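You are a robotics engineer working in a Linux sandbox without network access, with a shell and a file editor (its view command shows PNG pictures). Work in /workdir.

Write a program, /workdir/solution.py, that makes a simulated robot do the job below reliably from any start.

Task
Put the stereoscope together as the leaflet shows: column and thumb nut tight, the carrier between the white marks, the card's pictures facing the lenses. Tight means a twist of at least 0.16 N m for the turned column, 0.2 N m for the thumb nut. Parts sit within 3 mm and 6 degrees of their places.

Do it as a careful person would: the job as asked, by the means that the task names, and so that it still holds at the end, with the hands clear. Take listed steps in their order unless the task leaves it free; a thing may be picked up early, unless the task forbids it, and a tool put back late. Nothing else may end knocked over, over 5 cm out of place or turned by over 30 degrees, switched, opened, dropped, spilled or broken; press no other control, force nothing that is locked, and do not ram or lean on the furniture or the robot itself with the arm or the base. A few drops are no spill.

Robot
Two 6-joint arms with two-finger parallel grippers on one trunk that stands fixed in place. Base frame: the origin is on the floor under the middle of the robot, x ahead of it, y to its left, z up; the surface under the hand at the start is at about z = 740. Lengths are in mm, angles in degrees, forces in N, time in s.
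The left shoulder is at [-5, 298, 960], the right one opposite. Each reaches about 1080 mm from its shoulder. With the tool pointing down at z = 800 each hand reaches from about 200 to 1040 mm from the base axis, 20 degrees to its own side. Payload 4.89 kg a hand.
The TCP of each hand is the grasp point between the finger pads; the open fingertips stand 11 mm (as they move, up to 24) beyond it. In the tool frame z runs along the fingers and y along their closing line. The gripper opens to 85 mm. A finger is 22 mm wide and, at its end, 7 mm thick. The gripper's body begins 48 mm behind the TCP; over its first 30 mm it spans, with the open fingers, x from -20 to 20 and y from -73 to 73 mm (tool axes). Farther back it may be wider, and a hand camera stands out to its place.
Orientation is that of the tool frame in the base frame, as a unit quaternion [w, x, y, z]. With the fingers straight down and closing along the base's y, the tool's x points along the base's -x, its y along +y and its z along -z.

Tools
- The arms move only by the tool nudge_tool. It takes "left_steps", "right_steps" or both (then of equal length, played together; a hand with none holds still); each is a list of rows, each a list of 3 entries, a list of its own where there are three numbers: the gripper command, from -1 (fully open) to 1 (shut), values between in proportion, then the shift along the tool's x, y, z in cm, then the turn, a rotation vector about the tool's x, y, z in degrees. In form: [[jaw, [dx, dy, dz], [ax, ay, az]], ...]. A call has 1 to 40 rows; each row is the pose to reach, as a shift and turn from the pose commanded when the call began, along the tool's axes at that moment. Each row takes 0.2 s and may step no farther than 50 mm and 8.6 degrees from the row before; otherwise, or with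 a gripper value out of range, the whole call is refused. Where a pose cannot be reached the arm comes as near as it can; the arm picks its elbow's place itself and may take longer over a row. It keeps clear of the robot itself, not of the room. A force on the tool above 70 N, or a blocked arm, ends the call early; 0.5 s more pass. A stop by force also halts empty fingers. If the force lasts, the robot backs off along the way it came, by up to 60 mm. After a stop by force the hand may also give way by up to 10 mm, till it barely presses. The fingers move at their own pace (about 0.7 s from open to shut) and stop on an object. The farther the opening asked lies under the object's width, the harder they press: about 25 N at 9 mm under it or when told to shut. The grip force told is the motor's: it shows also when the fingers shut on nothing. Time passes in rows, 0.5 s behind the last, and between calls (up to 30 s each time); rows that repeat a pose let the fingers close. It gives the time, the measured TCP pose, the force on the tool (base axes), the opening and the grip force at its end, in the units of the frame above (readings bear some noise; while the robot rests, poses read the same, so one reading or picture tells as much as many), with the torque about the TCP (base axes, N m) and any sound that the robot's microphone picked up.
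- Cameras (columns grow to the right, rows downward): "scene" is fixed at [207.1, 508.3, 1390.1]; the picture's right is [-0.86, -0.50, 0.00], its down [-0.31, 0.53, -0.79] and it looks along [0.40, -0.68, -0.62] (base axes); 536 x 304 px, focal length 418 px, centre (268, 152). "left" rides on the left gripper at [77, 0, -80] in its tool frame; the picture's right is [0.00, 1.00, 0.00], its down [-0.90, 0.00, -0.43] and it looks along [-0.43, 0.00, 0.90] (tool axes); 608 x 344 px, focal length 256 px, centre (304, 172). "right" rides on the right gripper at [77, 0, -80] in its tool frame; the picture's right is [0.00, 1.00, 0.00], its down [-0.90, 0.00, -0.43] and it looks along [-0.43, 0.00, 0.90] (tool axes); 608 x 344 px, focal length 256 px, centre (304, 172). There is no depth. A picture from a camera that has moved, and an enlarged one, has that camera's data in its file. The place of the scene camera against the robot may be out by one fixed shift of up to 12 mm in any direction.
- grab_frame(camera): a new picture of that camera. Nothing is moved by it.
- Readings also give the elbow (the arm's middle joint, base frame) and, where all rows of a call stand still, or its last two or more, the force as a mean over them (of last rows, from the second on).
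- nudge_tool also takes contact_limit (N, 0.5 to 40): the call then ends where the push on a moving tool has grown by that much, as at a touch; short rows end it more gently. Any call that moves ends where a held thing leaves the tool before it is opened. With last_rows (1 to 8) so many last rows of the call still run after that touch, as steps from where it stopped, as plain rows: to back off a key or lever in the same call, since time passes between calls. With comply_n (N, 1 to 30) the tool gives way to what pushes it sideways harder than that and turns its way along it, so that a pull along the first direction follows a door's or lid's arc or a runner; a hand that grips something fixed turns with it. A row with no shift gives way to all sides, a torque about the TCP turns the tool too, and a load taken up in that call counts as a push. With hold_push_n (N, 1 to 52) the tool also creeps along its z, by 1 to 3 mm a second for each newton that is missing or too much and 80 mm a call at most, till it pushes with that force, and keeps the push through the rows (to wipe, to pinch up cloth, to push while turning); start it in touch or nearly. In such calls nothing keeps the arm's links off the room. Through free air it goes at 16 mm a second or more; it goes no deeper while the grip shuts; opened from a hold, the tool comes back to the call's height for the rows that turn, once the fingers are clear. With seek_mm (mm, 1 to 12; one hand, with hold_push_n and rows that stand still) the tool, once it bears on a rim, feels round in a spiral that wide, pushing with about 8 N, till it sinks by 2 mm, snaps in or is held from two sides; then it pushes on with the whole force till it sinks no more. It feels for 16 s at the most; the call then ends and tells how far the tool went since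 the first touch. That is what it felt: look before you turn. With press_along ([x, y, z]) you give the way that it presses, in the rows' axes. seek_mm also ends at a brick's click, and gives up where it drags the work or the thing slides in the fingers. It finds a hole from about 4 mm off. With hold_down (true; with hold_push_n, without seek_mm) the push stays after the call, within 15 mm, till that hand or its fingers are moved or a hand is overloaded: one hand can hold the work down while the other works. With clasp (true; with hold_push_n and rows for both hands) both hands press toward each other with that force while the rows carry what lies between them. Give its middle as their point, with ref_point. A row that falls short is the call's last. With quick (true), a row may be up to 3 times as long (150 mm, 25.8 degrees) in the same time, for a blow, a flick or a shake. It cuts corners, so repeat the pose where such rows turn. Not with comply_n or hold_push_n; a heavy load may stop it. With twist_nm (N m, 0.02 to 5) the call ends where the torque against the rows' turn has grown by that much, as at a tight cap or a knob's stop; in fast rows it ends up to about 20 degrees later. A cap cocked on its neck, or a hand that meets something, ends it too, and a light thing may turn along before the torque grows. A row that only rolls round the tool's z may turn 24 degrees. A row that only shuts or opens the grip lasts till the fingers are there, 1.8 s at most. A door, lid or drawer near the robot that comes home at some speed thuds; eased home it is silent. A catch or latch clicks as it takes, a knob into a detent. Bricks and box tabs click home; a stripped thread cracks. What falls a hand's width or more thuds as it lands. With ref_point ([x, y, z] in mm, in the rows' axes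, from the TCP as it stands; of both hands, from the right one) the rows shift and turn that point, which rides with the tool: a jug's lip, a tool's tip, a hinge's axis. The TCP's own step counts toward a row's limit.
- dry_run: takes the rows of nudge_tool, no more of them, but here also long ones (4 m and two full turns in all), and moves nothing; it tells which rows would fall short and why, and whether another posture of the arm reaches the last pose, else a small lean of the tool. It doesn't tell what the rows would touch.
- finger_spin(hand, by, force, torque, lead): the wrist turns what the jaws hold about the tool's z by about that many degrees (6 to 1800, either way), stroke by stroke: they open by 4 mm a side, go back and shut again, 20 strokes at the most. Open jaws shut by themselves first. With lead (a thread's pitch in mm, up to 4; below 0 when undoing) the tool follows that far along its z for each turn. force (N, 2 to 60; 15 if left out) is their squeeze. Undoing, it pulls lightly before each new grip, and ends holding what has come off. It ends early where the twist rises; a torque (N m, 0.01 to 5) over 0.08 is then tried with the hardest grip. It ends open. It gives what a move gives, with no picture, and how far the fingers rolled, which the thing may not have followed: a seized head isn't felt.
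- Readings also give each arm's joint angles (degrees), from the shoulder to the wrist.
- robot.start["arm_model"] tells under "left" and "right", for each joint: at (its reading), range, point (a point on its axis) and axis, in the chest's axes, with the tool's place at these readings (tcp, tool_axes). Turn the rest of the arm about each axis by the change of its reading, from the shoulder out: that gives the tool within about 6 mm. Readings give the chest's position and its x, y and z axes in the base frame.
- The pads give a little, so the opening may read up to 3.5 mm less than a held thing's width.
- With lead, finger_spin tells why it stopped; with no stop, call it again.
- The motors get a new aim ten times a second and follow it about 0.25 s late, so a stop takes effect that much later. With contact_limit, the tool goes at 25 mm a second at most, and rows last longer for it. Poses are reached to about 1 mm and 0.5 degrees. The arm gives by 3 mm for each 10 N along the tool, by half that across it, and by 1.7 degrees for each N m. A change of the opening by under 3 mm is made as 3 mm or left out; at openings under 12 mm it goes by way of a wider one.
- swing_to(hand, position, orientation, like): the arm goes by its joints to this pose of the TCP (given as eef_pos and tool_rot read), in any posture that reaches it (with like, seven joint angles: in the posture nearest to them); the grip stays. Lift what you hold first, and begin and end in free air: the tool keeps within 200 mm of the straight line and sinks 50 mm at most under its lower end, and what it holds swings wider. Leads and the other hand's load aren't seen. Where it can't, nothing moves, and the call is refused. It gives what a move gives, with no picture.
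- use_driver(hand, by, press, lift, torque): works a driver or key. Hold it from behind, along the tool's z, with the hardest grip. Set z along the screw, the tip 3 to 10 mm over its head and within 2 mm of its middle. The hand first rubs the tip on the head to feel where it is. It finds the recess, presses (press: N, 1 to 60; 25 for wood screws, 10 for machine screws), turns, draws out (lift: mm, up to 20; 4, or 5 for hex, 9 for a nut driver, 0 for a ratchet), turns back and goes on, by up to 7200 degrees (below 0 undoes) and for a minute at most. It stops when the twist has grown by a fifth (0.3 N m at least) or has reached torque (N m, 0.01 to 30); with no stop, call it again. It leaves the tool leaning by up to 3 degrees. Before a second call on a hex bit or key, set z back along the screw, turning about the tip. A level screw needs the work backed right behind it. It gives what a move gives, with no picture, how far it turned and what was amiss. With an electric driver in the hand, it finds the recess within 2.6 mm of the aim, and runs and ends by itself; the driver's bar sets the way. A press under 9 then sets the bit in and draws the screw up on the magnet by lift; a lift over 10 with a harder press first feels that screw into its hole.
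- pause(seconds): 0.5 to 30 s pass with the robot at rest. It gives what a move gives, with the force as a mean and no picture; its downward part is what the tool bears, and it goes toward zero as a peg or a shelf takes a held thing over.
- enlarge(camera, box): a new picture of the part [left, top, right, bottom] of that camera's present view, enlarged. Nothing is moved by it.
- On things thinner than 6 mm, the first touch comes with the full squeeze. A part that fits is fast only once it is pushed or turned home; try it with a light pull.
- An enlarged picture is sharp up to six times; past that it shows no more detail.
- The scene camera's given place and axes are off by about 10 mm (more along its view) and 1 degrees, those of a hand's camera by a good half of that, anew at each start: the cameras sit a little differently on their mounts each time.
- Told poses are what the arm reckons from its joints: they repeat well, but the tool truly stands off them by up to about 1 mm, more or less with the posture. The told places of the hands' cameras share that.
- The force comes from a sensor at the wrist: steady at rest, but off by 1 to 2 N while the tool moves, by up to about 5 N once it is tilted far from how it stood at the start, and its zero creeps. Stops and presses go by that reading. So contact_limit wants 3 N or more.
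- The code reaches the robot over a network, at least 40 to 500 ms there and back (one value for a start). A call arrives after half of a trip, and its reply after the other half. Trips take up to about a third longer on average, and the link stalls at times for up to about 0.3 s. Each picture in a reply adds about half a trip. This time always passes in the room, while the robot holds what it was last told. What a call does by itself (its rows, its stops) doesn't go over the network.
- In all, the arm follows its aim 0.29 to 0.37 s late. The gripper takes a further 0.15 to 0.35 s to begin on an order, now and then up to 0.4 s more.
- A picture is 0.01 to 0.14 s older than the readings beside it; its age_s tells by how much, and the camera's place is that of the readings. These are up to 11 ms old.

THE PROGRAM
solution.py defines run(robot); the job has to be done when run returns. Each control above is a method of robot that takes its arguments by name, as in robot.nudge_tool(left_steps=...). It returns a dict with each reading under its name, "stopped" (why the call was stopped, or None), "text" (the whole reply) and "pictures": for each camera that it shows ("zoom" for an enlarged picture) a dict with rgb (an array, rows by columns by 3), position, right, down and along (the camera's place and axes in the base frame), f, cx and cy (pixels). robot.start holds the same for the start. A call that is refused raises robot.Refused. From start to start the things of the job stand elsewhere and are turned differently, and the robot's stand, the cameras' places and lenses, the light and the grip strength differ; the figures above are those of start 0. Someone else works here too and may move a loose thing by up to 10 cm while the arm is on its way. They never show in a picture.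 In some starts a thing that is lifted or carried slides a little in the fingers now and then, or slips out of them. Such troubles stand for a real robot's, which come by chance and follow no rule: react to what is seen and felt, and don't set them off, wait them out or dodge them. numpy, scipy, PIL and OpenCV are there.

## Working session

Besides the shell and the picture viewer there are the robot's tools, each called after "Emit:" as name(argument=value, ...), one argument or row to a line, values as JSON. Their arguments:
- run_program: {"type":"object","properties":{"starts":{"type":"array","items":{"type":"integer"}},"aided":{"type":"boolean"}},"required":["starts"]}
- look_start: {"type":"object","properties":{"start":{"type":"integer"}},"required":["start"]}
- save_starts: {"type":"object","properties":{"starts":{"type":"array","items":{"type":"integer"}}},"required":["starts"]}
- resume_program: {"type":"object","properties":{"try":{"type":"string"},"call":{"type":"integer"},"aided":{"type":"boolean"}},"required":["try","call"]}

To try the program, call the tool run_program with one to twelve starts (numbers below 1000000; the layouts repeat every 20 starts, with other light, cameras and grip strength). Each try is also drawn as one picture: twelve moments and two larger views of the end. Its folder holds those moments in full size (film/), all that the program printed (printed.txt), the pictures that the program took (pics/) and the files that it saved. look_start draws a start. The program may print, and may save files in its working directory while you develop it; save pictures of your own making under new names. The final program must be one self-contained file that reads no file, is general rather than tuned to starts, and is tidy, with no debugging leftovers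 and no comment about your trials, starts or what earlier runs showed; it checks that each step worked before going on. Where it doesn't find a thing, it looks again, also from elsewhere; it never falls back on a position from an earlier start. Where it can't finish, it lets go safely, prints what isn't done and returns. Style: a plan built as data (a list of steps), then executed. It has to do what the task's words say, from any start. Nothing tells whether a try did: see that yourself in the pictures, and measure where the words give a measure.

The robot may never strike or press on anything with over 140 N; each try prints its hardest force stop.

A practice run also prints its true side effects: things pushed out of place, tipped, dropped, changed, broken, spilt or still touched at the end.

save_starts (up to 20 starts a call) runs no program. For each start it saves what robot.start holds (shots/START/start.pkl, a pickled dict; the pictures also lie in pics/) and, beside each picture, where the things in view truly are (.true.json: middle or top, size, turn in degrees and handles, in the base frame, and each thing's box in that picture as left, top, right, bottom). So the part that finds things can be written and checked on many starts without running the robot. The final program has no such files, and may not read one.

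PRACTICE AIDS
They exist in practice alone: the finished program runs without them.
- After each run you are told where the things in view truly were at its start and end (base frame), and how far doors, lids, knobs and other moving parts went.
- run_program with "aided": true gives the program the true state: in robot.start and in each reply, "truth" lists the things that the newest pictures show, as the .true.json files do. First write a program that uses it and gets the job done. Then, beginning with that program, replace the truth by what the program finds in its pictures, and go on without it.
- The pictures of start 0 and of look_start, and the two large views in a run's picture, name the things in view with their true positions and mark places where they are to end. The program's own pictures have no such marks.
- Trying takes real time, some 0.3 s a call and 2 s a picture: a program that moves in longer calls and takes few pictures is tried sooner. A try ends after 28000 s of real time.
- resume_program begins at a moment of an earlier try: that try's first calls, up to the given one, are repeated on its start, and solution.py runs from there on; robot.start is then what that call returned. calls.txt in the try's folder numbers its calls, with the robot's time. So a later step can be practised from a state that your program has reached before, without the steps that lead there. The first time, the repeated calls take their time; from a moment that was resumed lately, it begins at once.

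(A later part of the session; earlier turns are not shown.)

```bash
cd /workdir; cat runs/024_start42/log.txt | cut -c1-230 | sed -n 1,200p
```

```text
    call1 t=3.5 l  {'quick': True} pos=[379.7, 379.7, 1129.8] F=[-0.2, -0.5, -0.4] T=0.0 o=85.1  
    call2 t=5.9 r  {'quick': True} pos=[449.7, -149.5, 1099.7] F=[0.0, -0.4, 0.5] T=0.0 o=85.1  
    call3 t=7.7 r  {} pos=[449.8, -149.6, 1099.7] F=[0.0, -0.4, 0.6] T=0.01 o=69.9  
    call5 t=9.5 r  {} pos=[449.8, -149.6, 1099.7] F=[0.2, -0.2, 0.5] T=0.01 o=30.0  
  calibrate: right [-5.44 -3.53  3.26  0.21 -0.16  0.13] [0.79, 0.79] cpu=5.5
    call7 t=15.9 r  {} pos=[449.8, -149.6, 1099.7] F=[0.1, -0.6, 0.3] T=0.01 o=0.0  
    call9 t=18.4 r  {'quick': True} pos=[450.0, -350.6, 1099.7] F=[0.1, -0.2, 0.0] T=0.01 o=0.0  
    call11 t=21.0 r  {'quick': True} pos=[700.4, -319.9, 1099.8] F=[-0.2, 0.2, 0.3] T=-0.01 o=0.0  
    call13 t=23.0 r  {'quick': True} pos=[790.2, -279.3, 1100.4] F=[-0.1, -0.1, -0.4] T=0.01 o=0.0  
    call15 t=25.6 r  {'quick': True} pos=[720.5, -250.0, 1100.6] F=[-0.1, 0.3, 0.1] T=0.0 o=0.0  
    call17 t=29.2 r  {'quick': True} pos=[719.9, -19.9, 1099.8] F=[0.3, 0.5, 0.3] T=0.0 o=0.0  
    call19 t=33.1 r  {'quick': True} pos=[620.7, 149.4, 1099.6] F=[0.1, -0.3, -0.2] T=0.0 o=0.0  
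    call21 t=35.7 r  {'quick': True} pos=[450.1, 60.2, 1100.3] F=[-0.3, -0.3, 0.3] T=-0.01 o=0.0  
  examine foot n=8 e=0.68 c=0.71 d=[-0.2  0.2 -2.1 -0.   0.1  0.1] at=[ 743.8 -136.7  737.9] yaw=-14.9 tilt=0.1 ERR=[-3.1 -0.7 -2.1] T157/0
  examine holder n=8 e=0.67 c=0.69 d=[-1.4 -1.4 -1.6 -0.1 -0.1 -0.7] at=[ 791.  -408.6  738.4] yaw=12.2 tilt=0.1
  examine leaflet n=8 e=0.72 c=0.79 d=[-0.5 -1.5  0.   0.1  0.   0.5] at=[ 968.  -135.1  740. ] yaw=-1.5 tilt=0.1
  examine rail n=8 e=0.71 c=0.69 d=[-2.2  0.3 -1.1  0.  -0.   0.2] at=[900.7 -58.9 738.9] yaw=-91.8 tilt=0.0 ERR=[-2.6  0.2 -1.1] T-92/0
  examine hood n=8 e=0.63 c=0.68 d=[ -0.    2.6  -0.4   0.1  -0.  179.3] at=[ 576.4 -179.2  739.6] yaw=-87.8 tilt=0.1 ERR=[-3.5 -1.1 -0.7] T-88/0
  examine nut n=8 e=0.70 c=0.62 d=[ 0.4 -1.  -1.2 -0.  -0.   0.1] at=[ 675.2 -420.1  738.8] yaw=-14.9 tilt=0.0 ERR=[-3.8 -1.1 -1.2] T-104/0
  examine column n=8 e=0.72 c=0.53 d=[ 0.5 -0.  -1.4 -0.1  0.   0.8] at=[ 606.5 -272.2  738.6] yaw=-14.2 tilt=0.1 ERR=[-3.5 -1.1 -1.4] T-122/0
  examine carrier n=8 e=0.63 c=0.56 d=[-0.5  7.6 -1.7 -0.1  0.  -0.7] at=[842.3  80.6 738.3] yaw=0.7 tilt=0.1 ERR=[-1.7  1.6 -1.7] T1/0
  examine board n=8 e=0.71 c=0.60 d=[ 1.3  0.5 -3.6  0.1 -0.1  1.5] at=[629.7  65.4 736.4] yaw=83.5 tilt=0.1 ERR=[-2.2  0.3 -3.6] T-97/0
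  examine fin n=8 e=0.70 c=0.57 d=[-0.4  0.  -1.   0.  -0.   6.1] at=[779.8   9.6 739. ] yaw=73.6 tilt=0.0 ERR=[-2.2 -1.4 -1. ] T74/0
  examine card n=8 e=0.77 c=0.79 d=[-1.4 -0.9 -1.2  0.6  2.5  0.2] at=[ 824.  -402.4  743.2] yaw=12.4 tilt=2.5 ERR=[-3.  -1.4 -2.3] T12/0
  examine lens n=8 e=0.67 c=0.69 d=[ 0.1 -1.4 -1.2  0.1  0.9  2.9] at=[ 747.7 -373.4  743.1] yaw=15.1 tilt=0.8 ERR=[-2.9 -2.3 -2.9] T12/0
  examine lens n=8 e=0.75 c=0.65 d=[ 0.1 -0.9 -1.  -0.   0.6  1.9] at=[ 766.6 -460.9  743.4] yaw=14.1 tilt=0.5 ERR=[-3.1 -1.8 -2.6] T12/0
  survey: wall -578.0 mount [-5.65 -4.38  3.98 -0.24 -0.11  0.07] cpu=19.7
===== column t 35.7 call 22
    call23 t=51.9 r  {'quick': True} pos=[736.1, -130.5, 868.8] F=[0.5, -0.3, 0.4] T=-0.01 o=0.0  
    call25 t=54.9 r  {'quick': True} pos=[740.4, -148.7, 869.0] F=[0.0, 0.3, 0.2] T=0.0 o=0.0  
    call27 t=57.4 r  {'quick': True} pos=[753.0, -148.4, 869.2] F=[0.4, 0.3, 0.8] T=-0.02 o=0.0  
  confirm#1 foot n=3 0.87 last=0.89 d=[-0.1  0.4 -0.7 -0.  -0.  -1.2] at=[ 746.2 -136.7  739.3] yaw=-15.9 tilt=0.0 ERR=[-0.8 -0.6 -0.7] T157/0
    call29 t=60.6 r  {'quick': True} pos=[615.6, -283.2, 906.3] F=[-0.2, 0.0, 0.1] T=0.0 o=0.0  
  examine#2 column n=1 e=0.77 c=0.71 d=[-0.5  0.8  0.1 -0.1 -0.  -1. ] at=[ 609.1 -271.2  738.5] yaw=-16.5 tilt=0.1 ERR=[-0.9 -0.1 -1.5] T-122/0
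    call31 t=64.0 r  {'quick': True} pos=[609.8, -271.7, 888.8] F=[-0.3, 0.1, 0.1] T=0.0 o=0.0  
    call32 t=65.6 r  {} pos=[609.7, -271.7, 888.8] F=[0.0, 0.0, 0.2] T=0.0 o=44.0  
  confirm#3 column n=2 0.78 last=0.79 d=[ 0.2 -0.6  0.7 -0.   0.  -0.2] at=[ 609.4 -271.7  739.2] yaw=13.4 tilt=0.2 ERR=[-0.6 -0.6 -0.8] T-122/0
    call34 t=71.0 r  {'contact_limit': 5} pos=[609.7, -271.8, 819.4] F=[-0.5, -0.2, 0.6] T=-0.01 o=44.0  
  confirm#4 column n=3 0.78 last=0.79 d=[ 0.   0.  -0.  -0.  -0.  -0.9] at=[ 609.4 -271.7  739.2] yaw=12.5 tilt=0.2 ERR=[-0.6 -0.6 -0.8] T-122/0
    call36 t=73.8 r  {} pos=[609.7, -271.7, 819.6] F=[-0.4, -0.4, 0.9] T=0.0 o=29.2  
  take: right (0, 0, 75) reach 18 lean 0 cost 0.00 opening 29.2 share 0.81 TRUE-in-tool=[-0.3 -0.4 20.6] est=[ 0.2  0.  21.4] T-122/0 est14/0 
  rolls: (-160, 160) 
    call38 t=75.8 r  {} pos=[609.2, -271.8, 849.6] F=[-0.3, 0.5, -0.1] T=0.0 o=29.2  
    call39 t=83.1 r  {'quick': False} pos=[711.0, -101.2, 901.9] F=[0.1, 0.0, 0.2] T=-0.01 o=29.2  
  grip#5 column share=0.83/0.81 change=[ 0.  0.  0. -0. -0. -0.] seen-grip=[ 0.4  0.1 -0.8  0.1  0.6  0. ] TRUE-in-tool=[-0.1 -0.1 19.9] est=[ 0.2  0.  21.4] T36/0 est172/0
    call41 t=87.0 r  {'quick': False, 'contact_limit': 6} pos=[746.7, -136.2, 877.3] F=[-0.1, 0.1, -0.4] T=0.0 o=29.2  
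  confirm#6 foot n=4 0.87 last=0.80 d=[ 0.   0.  -0.1  0.  -0.  -0. ] at=[ 746.2 -136.6  739.6] yaw=-16.1 tilt=0.0 ERR=[-0.8 -0.6 -0.4] T157/0
    call43 t=89.1 r  {'contact_limit': 8} pos=[745.7, -136.7, 863.8] F=[0.0, 0.6, -0.2] T=0.01 o=29.2  
    call44 t=92.6 r  {'contact_limit': 3.5} pos=[746.3, -136.2, 849.5] F=[1.0, 1.3, 0.0] T=0.0 o=29.2 stopped in row 14 (right hand): the force on the tool changed by as much as was asked; the 
  lower: 3.1 [-0.2 -0.5  3.1 -0.1 -0.1  0.2] 
    call45 t=96.4 r  {'hold_push_n': 6, 'twist_nm': 0.14} pos=[746.3, -136.1, 848.3] F=[-1.3, -0.3, 3.6] T=0.04 o=29.2  
    call46 t=100.8 r  {} pos=[746.2, -136.1, 848.6] F=[0.2, 0.2, 0.4] T=0.0 o=39.2  
    call47 t=101.9 r  {} pos=[746.3, -136.1, 848.8] F=[0.0, 0.3, 0.2] T=0.01 o=29.2  
    call48 t=107.7 r  {'hold_push_n': 6, 'twist_nm': 0.14} pos=[746.3, -136.0, 847.8] F=[-1.1, 0.2, 6.7] T=0.04 o=29.2  
    call49 t=112.3 r  {} pos=[746.7, -136.1, 848.2] F=[-0.1, -0.6, -0.1] T=-0.01 o=39.2  
    call50 t=114.1 r  {} pos=[745.8, -136.5, 847.4] F=[0.1, 1.8, 0.0] T=0.0 o=29.2  
    call51 t=119.8 r  {'hold_push_n': 6, 'twist_nm': 0.14} pos=[746.0, -136.6, 846.3] F=[-1.8, 0.1, 5.4] T=0.04 o=29.2  
    call52 t=124.4 r  {} pos=[745.6, -136.8, 845.8] F=[0.1, 0.3, 0.6] T=0.0 o=39.2  
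    call53 t=125.6 r  {} pos=[746.5, -136.3, 846.4] F=[-0.7, -2.4, -0.5] T=-0.01 o=28.9  
    call54 t=129.6 r  {'hold_push_n': 6, 'twist_nm': 0.14} pos=[746.4, -136.2, 845.6] F=[-0.1, -1.1, 0.2] T=-0.23 o=28.9 stopped in row 17 (right hand): the torque grew by the amount asked; the commanded pose is 
    call55 t=130.8 r  {'hold_push_n': 5} pos=[746.6, -136.3, 845.6] F=[-1.2, -1.5, 8.6] T=0.26 o=28.9  
    call56 t=132.0 r  {'hold_push_n': 5} pos=[746.7, -136.4, 845.6] F=[0.5, -1.8, 4.1] T=0.3 o=28.9  
    call57 t=133.8 r  {} pos=[746.7, -136.4, 845.6] F=[0.7, -0.7, 0.4] T=0.0 o=44.0  
    call58 t=135.7 r  {} pos=[746.9, -136.4, 915.6] F=[0.0, -0.1, 0.5] T=0.0 o=44.0  
  examine#7 column n=1 e=0.81 c=0.61 d=[-0.1 -0.1 -0.4  0.1 -0.1  0.2] at=[ 746.3 -136.4  765.6] yaw=172.4 tilt=0.1 ERR=[ 0.4 -0.4 -0.4] T41/0
  examine#8 column n=1 e=0.82 c=0.61 d=[ 0.   0.4 -1.2  0.1 -0.3 -0.7] at=[ 746.4 -136.5  764.8] yaw=171.5 tilt=0.4 ERR=[ 0.7 -0.4 -1.2] T41/0
  fits: column True [-0.1 -0.1 -0.4  0.1 -0.1  0. ] 
  choose_bearing: 340.0 cpu=22.7
===== rail t 135.7 call 59
    call60 t=160.5 r  {'quick': True} pos=[732.7, -135.7, 933.6] F=[-0.3, 0.2, -0.3] T=0.0 o=44.0  
    call62 t=163.9 r  {'quick': True} pos=[752.7, -147.4, 934.2] F=[-0.1, 0.3, 0.1] T=0.0 o=44.0  
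  confirm#9 column n=2 0.79 last=0.77 d=[-0.2  0.3 -0.8  0.2 -0.  -0.3] at=[ 746.5 -136.7  765.2] yaw=172.1 tilt=0.2 ERR=[ 0.5 -0.5 -0.8] T41/0
    call64 t=167.4 r  {'quick': True} pos=[884.0, -80.2, 872.9] F=[-0.2, -0.3, 0.2] T=-0.01 o=44.0  
  examine#10 rail n=1 e=0.90 c=0.80 d=[-0.6  0.2  0.6  0.  -0.  -0.1] at=[903.3 -59.2 739.2] yaw=-91.9 tilt=0.1 ERR=[-0.1 -0.1 -0.8] T-92/0
    call66 t=171.1 r  {'quick': True} pos=[902.4, -94.2, 834.9] F=[0.1, 0.1, 0.8] T=0.0 o=44.0  
    call67 t=172.7 r  {} pos=[902.4, -94.2, 835.0] F=[-0.1, -0.1, 0.8] T=0.01 o=47.4  
  confirm#11 rail n=2 0.89 last=0.86 d=[-0.  -0.1  0.3  0.  -0.  -0. ] at=[903.1 -59.1 739.4] yaw=-91.9 tilt=0.2 ERR=[-0.2 -0.1 -0.5] T-92/0
    call69 t=176.6 r  {'contact_limit': 5} pos=[903.2, -94.0, 783.1] F=[-0.8, -0.1, 1.3] T=-0.01 o=46.6 stopped in row 10 (right hand): the force on the tool changed by as much as was asked; the 
#### rail: the right arm was stopped (stopped in row 10 (right hand): the force on the tool changed by as much as was asked; the commanded pose now lies on the row's line, as far along as the tool got)
    call70 t=177.6 r  {} pos=[902.0, -94.3, 783.2] F=[0.4, 1.0, 2.0] T=0.01 o=47.4  
    call71 t=179.6 r  {} pos=[900.6, -94.6, 852.7] F=[0.5, 0.3, -0.2] T=0.0 o=46.6  
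    call72 t=181.3 r  {} pos=[900.6, -94.6, 852.6] F=[0.5, 0.2, 0.0] T=0.0 o=0.0  
    call73 t=185.5 r  {'quick': True} pos=[449.4, -149.6, 1099.7] F=[-0.1, -0.4, 0.2] T=0.0 o=0.0  
    call75 t=187.9 r  {'quick': True} pos=[449.9, -349.4, 1099.8] F=[-0.2, 0.2, -0.1] T=-0.01 o=0.0  
    call77 t=190.6 r  {'quick': True} pos=[699.8, -319.6, 1099.7] F=[-0.1, -0.5, 0.5] T=0.0 o=0.0  
    call79 t=192.6 r  {'quick': True} pos=[789.6, -279.7, 1099.7] F=[-0.2, 0.8, -0.2] T=0.0 o=0.0  
    call81 t=195.3 r  {'quick': True} pos=[719.4, -250.0, 1100.1] F=[0.3, -0.3, -0.1] T=0.0 o=0.0  
    call83 t=198.9 r  {'quick': True} pos=[720.4, -19.7, 1099.7] F=[-0.5, -0.6, 0.5] T=-0.01 o=0.0  
    call85 t=202.8 r  {'quick': True} pos=[619.8, 150.1, 1099.2] F=[0.3, -0.3, -0.1] T=0.0 o=0.0  
    call87 t=205.5 r  {'quick': True} pos=[449.7, 59.4, 1100.2] F=[0.5, 0.5, 0.3] T=-0.01 o=0.0  
  examine foot n=8 e=0.86 c=0.66 d=[ 0.3 -0.6  0.3 -0.1  0.2  0.2] at=[ 746.4 -137.3  739.9] yaw=-15.9 tilt=0.2 ERR=[ 0.4 -1.3 -0.1] T157/0
  examine holder n=8 e=0.75 c=0.68 d=[-0.2 -0.1  1.1 -0.  -0.  -0.1] at=[ 794.1 -409.1  740.5] yaw=12.2 tilt=0.2
  examine leaflet n=8 e=0.78 c=0.78 d=[ 1.9  2.3  0.8  0.1  0.  -0.4] at=[ 969.9 -132.9  740.9] yaw=-1.8 tilt=0.2
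  examine rail n=8 e=0.27 c=0.13 d=[  24.5   -5.4   -0.4    0.    -0.  -179.5] at=[896.9 -83.5 739.1] yaw=88.6 tilt=0.2 ERR=[-30.9  65.6  -0.9] T-91/0
  examine rail n=8 e=0.87 c=0.71 d=[ 0.1  0.5 -0.5  0.  -0.   0.7] at=[ 927.8 -130.1  739.5] yaw=-91.4 tilt=0.1 ERR=[-0.4 -1.1 -0.5] T-91/0
  examine hood n=8 e=0.76 c=0.70 d=[ 0.2  0.3  0.6 -0.  -0.1  0.1] at=[ 579.6 -179.3  739.9] yaw=-87.8 tilt=0.2 ERR=[-0.4 -1.1 -0.4] T-88/0
  examine nut n=8 e=0.75 c=0.63 d=[ 0.1 -0.1  0.4 -0.  -0.  -0.1] at=[ 678.5 -420.3  739.3] yaw=-15.2 tilt=0.0 ERR=[-0.5 -1.3 -0.7] T-104/0
  examine carrier n=8 e=0.74 c=0.57 d=[ 0.7 -0.5  0.4 -0.1 -0.1 -0.2] at=[844.6  78.3 738.6] yaw=0.4 tilt=0.3 ERR=[ 0.5 -0.6 -1.4] T1/0
  examine board n=8 e=0.76 c=0.60 d=[-0.2 -0.9  0.8 -0.1 -0.  -0.1] at=[632.2  64.5 738.9] yaw=83.0 tilt=0.1 ERR=[ 0.2 -0.5 -1.1] T-97/0
  examine fin n=8 e=0.80 c=0.58 d=[-0.2 -0.7  0.3 -0.  -0.   0.1] at=[782.8   9.9 739. ] yaw=73.9 tilt=0.0 ERR=[ 0.8 -1.1 -1. ] T74/0
  examine card n=8 e=0.84 c=0.80 d=[-0.5 -0.1  1.2 -0.   0.  -0.1] at=[ 825.8 -402.4  746.1] yaw=12.5 tilt=2.4 ERR=[-1.3 -1.2  0.6] T12/0
  examine lens n=8 e=0.74 c=0.72 d=[-0.3 -0.2  0.7  0.5  0.1  0.2] at=[ 750.1 -373.1  744.5] yaw=14.0 tilt=0.7 ERR=[-0.5 -2.2 -1.5] T12/0
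  examine lens n=8 e=0.77 c=0.67 d=[-0.5 -0.1  0.7  0.9  0.3  0.1] at=[ 769.3 -460.8  744.7] yaw=14.2 tilt=0.8 ERR=[-0.4 -2.  -1.3] T12/0
  survey: wall -581.0 mount [-5.42 -4.36  3.68 -0.3  -0.16  0.14] cpu=15.5
  choose_bearing: 340.0 cpu=23.7
===== rail t 205.5 call 88
    call89 t=238.6 r  {'quick': True} pos=[733.1, -137.3, 933.7] F=[-0.7, -0.3, 0.6] T=-0.01 o=0.0  
    call91 t=242.0 r  {'quick': True} pos=[753.3, -148.3, 934.3] F=[-0.1, 0.1, 0.3] T=-0.01 o=0.0  
  confirm#12 column n=2 0.78 last=0.71 d=[ 0.2  0.  -0.5  0.2 -0.1 -0. ] at=[ 746.3 -136.7  765.5] yaw=172.1 tilt=0.2 ERR=[ 0.5 -0.6 -0.5] T41/0
    call93 t=245.3 r  {'quick': True} pos=[909.4, -150.8, 874.3] F=[0.2, 0.0, 0.4] T=-0.01 o=0.0  
  examine#13 rail n=1 e=0.89 c=0.82 d=[-1.2  0.  -0.1  0.  -0.1 -0. ] at=[ 927.9 -128.9  739.4] yaw=-91.4 tilt=0.1 ERR=[-0.4  0.1 -0.6] T-91/0
    call95 t=248.9 r  {'quick': True} pos=[927.3, -163.9, 834.7] F=[0.3, 0.9, -0.2] T=0.0 o=0.0  
    call96 t=250.7 r  {} pos=[927.4, -163.9, 834.9] F=[0.2, 1.1, 0.8] T=0.0 o=45.9  
  confirm#14 rail n=2 0.88 last=0.86 d=[ 0.  0.  0.  0. -0. -0.] at=[ 927.9 -128.9  739.4] yaw=-91.4 tilt=0.2 ERR=[-0.4  0.1 -0.6] T-91/0
    call98 t=255.8 r  {'contact_limit': 5} pos=[926.7, -163.8, 765.2] F=[-1.1, -0.3, 0.8] T=0.0 o=45.9  
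  confirm#15 rail n=3 0.86 last=0.76 d=[-0.  -0.1  0.1  0.  -0.   0. ] at=[ 927.8 -128.9  739.5] yaw=-91.4 tilt=0.2 ERR=[-0.5  0.1 -0.5] T-91/0
    call100 t=258.3 r  {} pos=[926.7, -163.8, 765.3] F=[-1.0, -0.2, 0.3] T=0.01 o=31.8  
  take: right (35, 0, 8) reach 5.5 lean 0 cost 0.81 opening 31.8 share 0.85 TRUE-in-tool=[24.8  0.6 14.4] est=[24.9  0.  14.8] T-91/0 est-91/0 
    call102 t=260.5 r  {} pos=[926.8, -163.8, 803.4] F=[-0.1, 0.4, -0.8] T=-0.02 o=31.8  
    call103 t=264.9 r  {'quick': False} pos=[779.6, -98.2, 948.7] F=[-0.5, -0.2, -0.9] T=-0.01 o=31.8  
  grip#16 rail share=0.87/0.85 change=[-0.  0. -0.  0.  0. -0.] seen-grip=[-0.2 -0.   0.2 -0.  -0.1  0.1] TRUE-in-tool=[24.9 -0.4 14.8] est=[24.9  0.  14.8] T-20/0 est-20/0
    call105 t=268.8 r  {'quick': False, 'contact_limit': 6} pos=[779.1, -148.4, 924.1] F=[-0.5, 0.6, -0.5] T=0.0 o=31.8  
  confirm#17 foot n=3 0.84 last=0.75 d=[-0.1  0.6 -0.1  0.  -0.  -0.1] at=[ 746.4 -136.7  739.8] yaw=-16.0 tilt=0.2 ERR=[ 0.5 -0.6 -0.2] T157/0
    call107 t=270.8 r  {'contact_limit': 8} pos=[779.2, -148.2, 914.9] F=[0.2, 0.2, -0.6] T=0.01 o=31.8  
    call108 t=276.2 r  {'contact_limit': 3.5} pos=[779.6, -148.0, 885.6] F=[0.3, -0.2, 1.3] T=0.01 o=31.8 stopped in row 24 (right hand): the force on the tool changed by as much as was asked; the 
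  lower: -0.3 [ 0.1  0.3 -0.3 -0.2 -0.1  0.1] 
    call109 t=277.6 r  {} pos=[779.5, -147.9, 885.5] F=[-0.1, -0.1, 0.3] T=0.01 o=46.2  
    call110 t=279.6 r  {} pos=[779.6, -148.0, 955.1] F=[0.1, 0.0, -0.2] T=-0.01 o=46.2  
  examine#18 rail n=1 e=0.89 c=0.65 d=[ 0.2  0.1 -0.1  0.   0.1  0.1] at=[ 746.8 -136.4  859.9] yaw=-19.8 tilt=0.1 ERR=[ 0.2  0.2 -0.1] T-20/0
  examine#19 rail n=1 e=0.89 c=0.65 d=[ 0.1 -0.2  0.2  0.2  0.2  0.1] at=[ 746.8 -136.4  859.9] yaw=-19.8 tilt=0.1 ERR=[ 0.2  0.2 -0.1] T-20/0
  fits: rail True [ 0.2  0.1 -0.1  0.   0.1 -0. ] 
===== nut t 279.6 call 111
    call112 t=282.9 r  {'quick': True} pos=[738.9, -148.1, 933.9] F=[-0.5, 0.1, -0.1] T=-0.01 o=46.2  
    call114 t=285.7 r  {'quick': True} pos=[771.0, -180.6, 922.5] F=[0.6, -0.1, -0.9] T=0.0 o=46.2  
  confirm#20 column n=2 0.74 last=0.71 d=[ 0.1 -0.2 -0.8  0.4 -0.1  0.7] at=[ 746.3 -136.5  765.2] yaw=172.7 tilt=0.4 ERR=[ 0.4 -0.1 -0.8] T41/0
    call116 t=290.0 r  {'quick': True} pos=[678.6, -403.6, 855.4] F=[-0.7, 0.9, 1.2] T=0.04 o=46.2  
  examine#21 nut n=1 e=0.86 c=0.56 d=[ 0.   1.  -0.   0.  -0.   0.3] at=[ 678.8 -419.4  739.3] yaw=-14.8 tilt=0.0 ERR=[-0.2 -0.3 -0.7] T-104/0
    call118 t=293.9 r  {'quick': True} pos=[665.5, -405.8, 837.5] F=[-0.4, 0.5, 0.7] T=0.0 o=46.2  
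    call119 t=295.3 r  {} pos=[665.5, -405.8, 837.5] F=[-0.3, 0.5, 1.1] T=0.0 o=40.3  
  confirm#22 nut n=2 0.86 last=0.83 d=[ 0.2 -0.2  0.6 -0.   0.  -1.5] at=[ 678.8 -419.6  739.8] yaw=-46.3 tilt=0.0 ERR=[-0.2 -0.6 -0.2] T-104/0
    call121 t=300.0 r  {'contact_limit': 5} pos=[676.2, -416.0, 769.4] F=[-0.8, -0.3, 0.8] T=0.02 o=40.3  
    call122 t=301.6 r  {} pos=[675.5, -416.5, 769.4] F=[-0.2, 0.2, 1.5] T=0.01 o=40.3  
  confirm#23 nut n=3 0.83 last=0.75 d=[-0.   0.  -0.  -0.   0.  -1.1] at=[ 678.8 -419.6  739.8] yaw=-47.4 tilt=0.0 ERR=[-0.2 -0.6 -0.2] T-104/0
    call124 t=303.5 r  {} pos=[675.5, -416.5, 769.4] F=[-0.2, 0.2, 0.9] T=0.01 o=26.3  
  take: right (0, 0, 9) reach 2.5 lean 12 cost 1.67 opening 26.3 share 0.82 TRUE-in-tool=[-0.2  0.1 22.9] est=[ 0.3  0.  23. ] T-104/0 est-46/0 
    call126 t=305.5 r  {} pos=[675.3, -416.4, 799.3] F=[-1.0, -0.1, -0.7] T=0.03 o=26.3  
    call127 t=309.3 r  {'contact_limit': 6} pos=[675.8, -416.8, 769.5] F=[-0.9, 0.2, 1.9] T=0.04 o=26.3  
    call128 t=310.6 r  {} pos=[675.8, -416.8, 769.5] F=[-0.4, 0.3, 0.6] T=0.03 o=39.6  
    call129 t=312.6 r  {} pos=[665.7, -406.6, 838.5] F=[0.2, 0.5, 0.4] T=-0.01 o=39.6  
#### nut: something hangs on the nut
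    call130 t=314.2 r  {} pos=[665.7, -406.6, 838.5] F=[-0.3, 0.2, 0.8] T=0.0 o=0.0  
    call131 t=317.9 r  {'quick': True} pos=[449.6, -150.7, 1100.0] F=[0.3, -1.0, 0.0] T=-0.01 o=0.0  
    call133 t=320.3 r  {'quick': True} pos=[450.5, -349.8, 1100.1] F=[0.2, 0.1, 0.3] T=0.0 o=0.0  
    call135 t=323.0 r  {'quick': True} pos=[700.5, -320.0, 1099.6] F=[0.3, -0.1, -0.2] T=-0.01 o=0.0  
    call137 t=325.0 r  {'quick': True} pos=[789.7, -279.3, 1099.5] F=[0.0, 0.2, -0.4] T=0.01 o=0.0  
    call139 t=327.7 r  {'quick': True} pos=[720.7, -250.0, 1099.7] F=[-0.1, 0.1, -0.5] T=-0.01 o=0.0  
    call141 t=331.3 r  {'quick': True} pos=[719.8, -19.7, 1100.8] F=[0.1, 0.1, 0.0] T=0.0 o=0.0  
    call143 t=335.2 r  {'quick': True} pos=[619.5, 150.0, 1100.6] F=[-0.3, 0.6, 0.3] T=-0.01 o=0.0  
    call145 t=337.9 r  {'quick': True} pos=[450.2, 59.8, 1100.9] F=[0.4, -0.8, -0.2] T=-0.01 o=0.0  
  examine foot n=8 e=0.85 c=0.62 d=[ 0.1 -0.7  0.3 -0.1  0.2  0.3] at=[ 746.4 -137.3  740.1] yaw=-15.7 tilt=0.4 ERR=[ 0.5 -1.3  0.1] T157/0
  follow_rail: at=[ 746.9 -136.8  859.5] yaw=-19.8 tilt=0.4 ERR=[ 0.3 -0.3 -0.5] T-20/0 cpu=2.6
  examine holder n=8 e=0.75 c=0.69 d=[-0.  -0.1  0.3 -0.  -0.  -0. ] at=[ 794.1 -409.2  740.8] yaw=12.2 tilt=0.2
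  examine leaflet n=8 e=0.79 c=0.77 d=[-0.6 -0.9  1.   0.1 -0.   0.1] at=[ 969.3 -133.8  741.8] yaw=-1.8 tilt=0.2
  examine hood n=8 e=0.77 c=0.69 d=[ 0.1 -0.1  0.2  0.  -0.1 -0.2] at=[ 579.5 -179.4  740.1] yaw=-88.0 tilt=0.3 ERR=[-0.5 -1.2 -0.2] T-88/0
  examine nut n=8 e=0.77 c=0.65 d=[ 0.1 -0.9  0.  -0.  -0.   0.1] at=[ 678.4 -420.6  740. ] yaw=-46.3 tilt=0.2 ERR=[-0.6 -0.7 -0. ] T-104/0
  examine carrier n=8 e=0.75 c=0.57 d=[-0.1 -0.1  0.2 -0.  -0.   0. ] at=[844.5  78.2 738.8] yaw=0.4 tilt=0.3 ERR=[ 0.4 -0.7 -1.2] T1/0
  examine board n=8 e=0.77 c=0.60 d=[-0.1  0.2  0.1 -0.  -0.  -0. ] at=[632.1  64.5 739. ] yaw=82.9 tilt=0.1 ERR=[ 0.  -0.6 -1. ] T-97/0
  examine fin n=8 e=0.79 c=0.56 d=[-0.1  0.1  0.1 -0.  -0.   0.2] at=[782.6   9.9 739. ] yaw=74.1 tilt=0.1 ERR=[ 0.6 -1.1 -1. ] T74/0
  examine card n=8 e=0.86 c=0.79 d=[ 0.6 -0.1  0.6 -0.2 -0.5 -0.2] at=[ 826.5 -402.3  746.7] yaw=12.3 tilt=1.9 ERR=[-1.1 -1.1  1.2] T12/0
  examine lens n=8 e=0.76 c=0.69 d=[ 0.2  0.3  0.3  0.  -0.1 -0.4] at=[ 750.2 -372.7  744.8] yaw=13.6 tilt=0.6 ERR=[-0.4 -1.9 -1.2] T12/0
  examine lens n=8 e=0.79 c=0.65 d=[ 0.2  0.2  0.4  0.2 -0.2 -0.2] at=[ 769.5 -460.5  745.1] yaw=14.0 tilt=0.9 ERR=[-0.2 -1.9 -1. ] T12/0
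  survey: wall -581.0 mount [-5.42 -4.36  3.68 -0.3  -0.16  0.14] cpu=9.6
===== nut t 337.9 call 146
    call147 t=349.4 r  {'quick': True} pos=[739.5, -147.9, 933.6] F=[-0.5, 0.2, -0.6] T=0.0 o=0.0  
    call149 t=352.2 r  {'quick': True} pos=[771.0, -180.0, 922.4] F=[1.3, -0.3, -1.2] T=0.02 o=0.0  
  confirm#24 column n=2 0.72 last=0.71 d=[-0.1  0.2 -0.7  0.3 -0.3  0.7] at=[ 746.3 -136.8  765.3] yaw=173.4 tilt=0.5 ERR=[ 0.7 -0.5 -0.7] T41/0
    call151 t=356.6 r  {'quick': True} pos=[687.5, -405.2, 855.7] F=[-0.4, 0.5, 1.0] T=0.02 o=0.0  
  examine#25 nut n=1 e=0.84 c=0.57 d=[-0.3  0.7 -0.1  0.  -0.  -0.6] at=[ 678.7 -419.9  739.9] yaw=-46.9 tilt=0.2 ERR=[-0.3  0.1 -0.1] T-104/0
    call153 t=360.1 r  {'quick': True} pos=[666.4, -405.9, 837.7] F=[-0.4, -0.3, 1.1] T=0.02 o=0.0  
    call154 t=361.7 r  {} pos=[666.4, -405.9, 837.7] F=[-0.9, -0.3, 1.2] T=0.02 o=40.0  
  confirm#26 nut n=2 0.85 last=0.83 d=[ 0.  -0.   0.2 -0.   0.  -1.1] at=[ 678.7 -420.   740. ] yaw=-48.0 tilt=0.2 ERR=[-0.3  0.   0. ] T-104/0
    call156 t=366.3 r  {'contact_limit': 5} pos=[675.7, -416.6, 769.6] F=[-0.6, -0.4, 1.3] T=0.03 o=40.0  
  confirm#27 nut n=3 0.83 last=0.77 d=[-0.   0.  -0.1 -0.   0.   0. ] at=[ 678.7 -419.9  740. ] yaw=-47.9 tilt=0.2 ERR=[-0.3  0.  -0. ] T-104/0
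    call158 t=367.9 r  {} pos=[675.7, -416.6, 769.5] F=[-1.1, -0.2, 1.3] T=0.03 o=26.3  
  take: right (0, 0, 9) reach 2.5 lean 12 cost 1.64 opening 26.3 share 0.82 TRUE-in-tool=[ 0.1  0.  23. ] est=[ 0.3  0.  23. ] T-104/0 est-48/0 
    call160 t=369.9 r  {} pos=[675.9, -416.6, 799.4] F=[-0.6, 0.5, 0.0] T=-0.01 o=26.3  
    call161 t=372.6 r  {'quick': False} pos=[615.7, -340.6, 824.5] F=[-0.5, -0.8, -0.1] T=0.02 o=26.3  
  grip#28 nut share=0.89/0.82 change=[ 1.3  0.1 -0.9 -0.  -0.5  0. ] seen-grip=[ 2.   0.1 -1.7 -0.1 -0.2  0. ] TRUE-in-tool=[ 0.5 -0.4 22.9] est=[-0.7  0.1 24.2] T-56/0 est-0/1
    call163 t=374.3 r  {'quick': False} pos=[614.7, -341.0, 800.6] F=[-0.3, -0.5, -0.1] T=0.01 o=26.3  
    call164 t=376.5 r  {'contact_limit': 8} pos=[614.7, -340.9, 780.5] F=[-0.5, -0.5, 0.3] T=0.01 o=26.3  
    call165 t=380.6 r  {'contact_limit': 3.5} pos=[614.8, -341.2, 769.8] F=[-0.1, -0.2, 1.5] T=0.02 o=26.3 stopped in row 18 (right hand): the force on the tool changed by as much as was asked; the 
  lower: -0.8 [ 0.2 -0.3 -0.8 -0.3  0.3 -0.1] 
    call166 t=382.0 r  {} pos=[614.8, -341.2, 769.8] F=[-0.1, -0.1, 0.9] T=0.01 o=40.0  
    call167 t=384.0 r  {} pos=[600.1, -341.3, 838.5] F=[-0.6, -0.3, -0.1] T=0.01 o=40.0  
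    call168 t=387.4 r  {'quick': True} pos=[626.3, -352.6, 857.0] F=[-0.6, -0.5, -0.1] T=0.0 o=39.6  
  examine#29 nut n=1 e=0.89 c=0.29 d=[-1.6 -0.3 -0.1  0.   0.   0.1] at=[ 618.4 -341.3  739.9] yaw=0.1 tilt=0.0 ERR=[-0.6 -0.3 -0.1] T-56/0
    call170 t=390.9 r  {'quick': True} pos=[618.2, -341.4, 837.4] F=[-0.2, -0.1, 0.0] T=0.0 o=39.6  
    call171 t=391.9 r  {} pos=[618.2, -341.4, 837.3] F=[-0.3, 0.3, 0.0] T=-0.01 o=39.6  
  confirm#30 nut n=2 0.89 last=0.86 d=[ 0.3 -0.2  0.5  0.  -0.  -0.3] at=[ 618.6 -341.5  740.4] yaw=-0.2 tilt=0.0 ERR=[-0.4 -0.5  0.4] T-56/0
    call173 t=396.8 r  {'contact_limit': 5} pos=[618.7, -341.4, 767.8] F=[-0.1, -0.1, 0.0] T=0.01 o=39.6  
```

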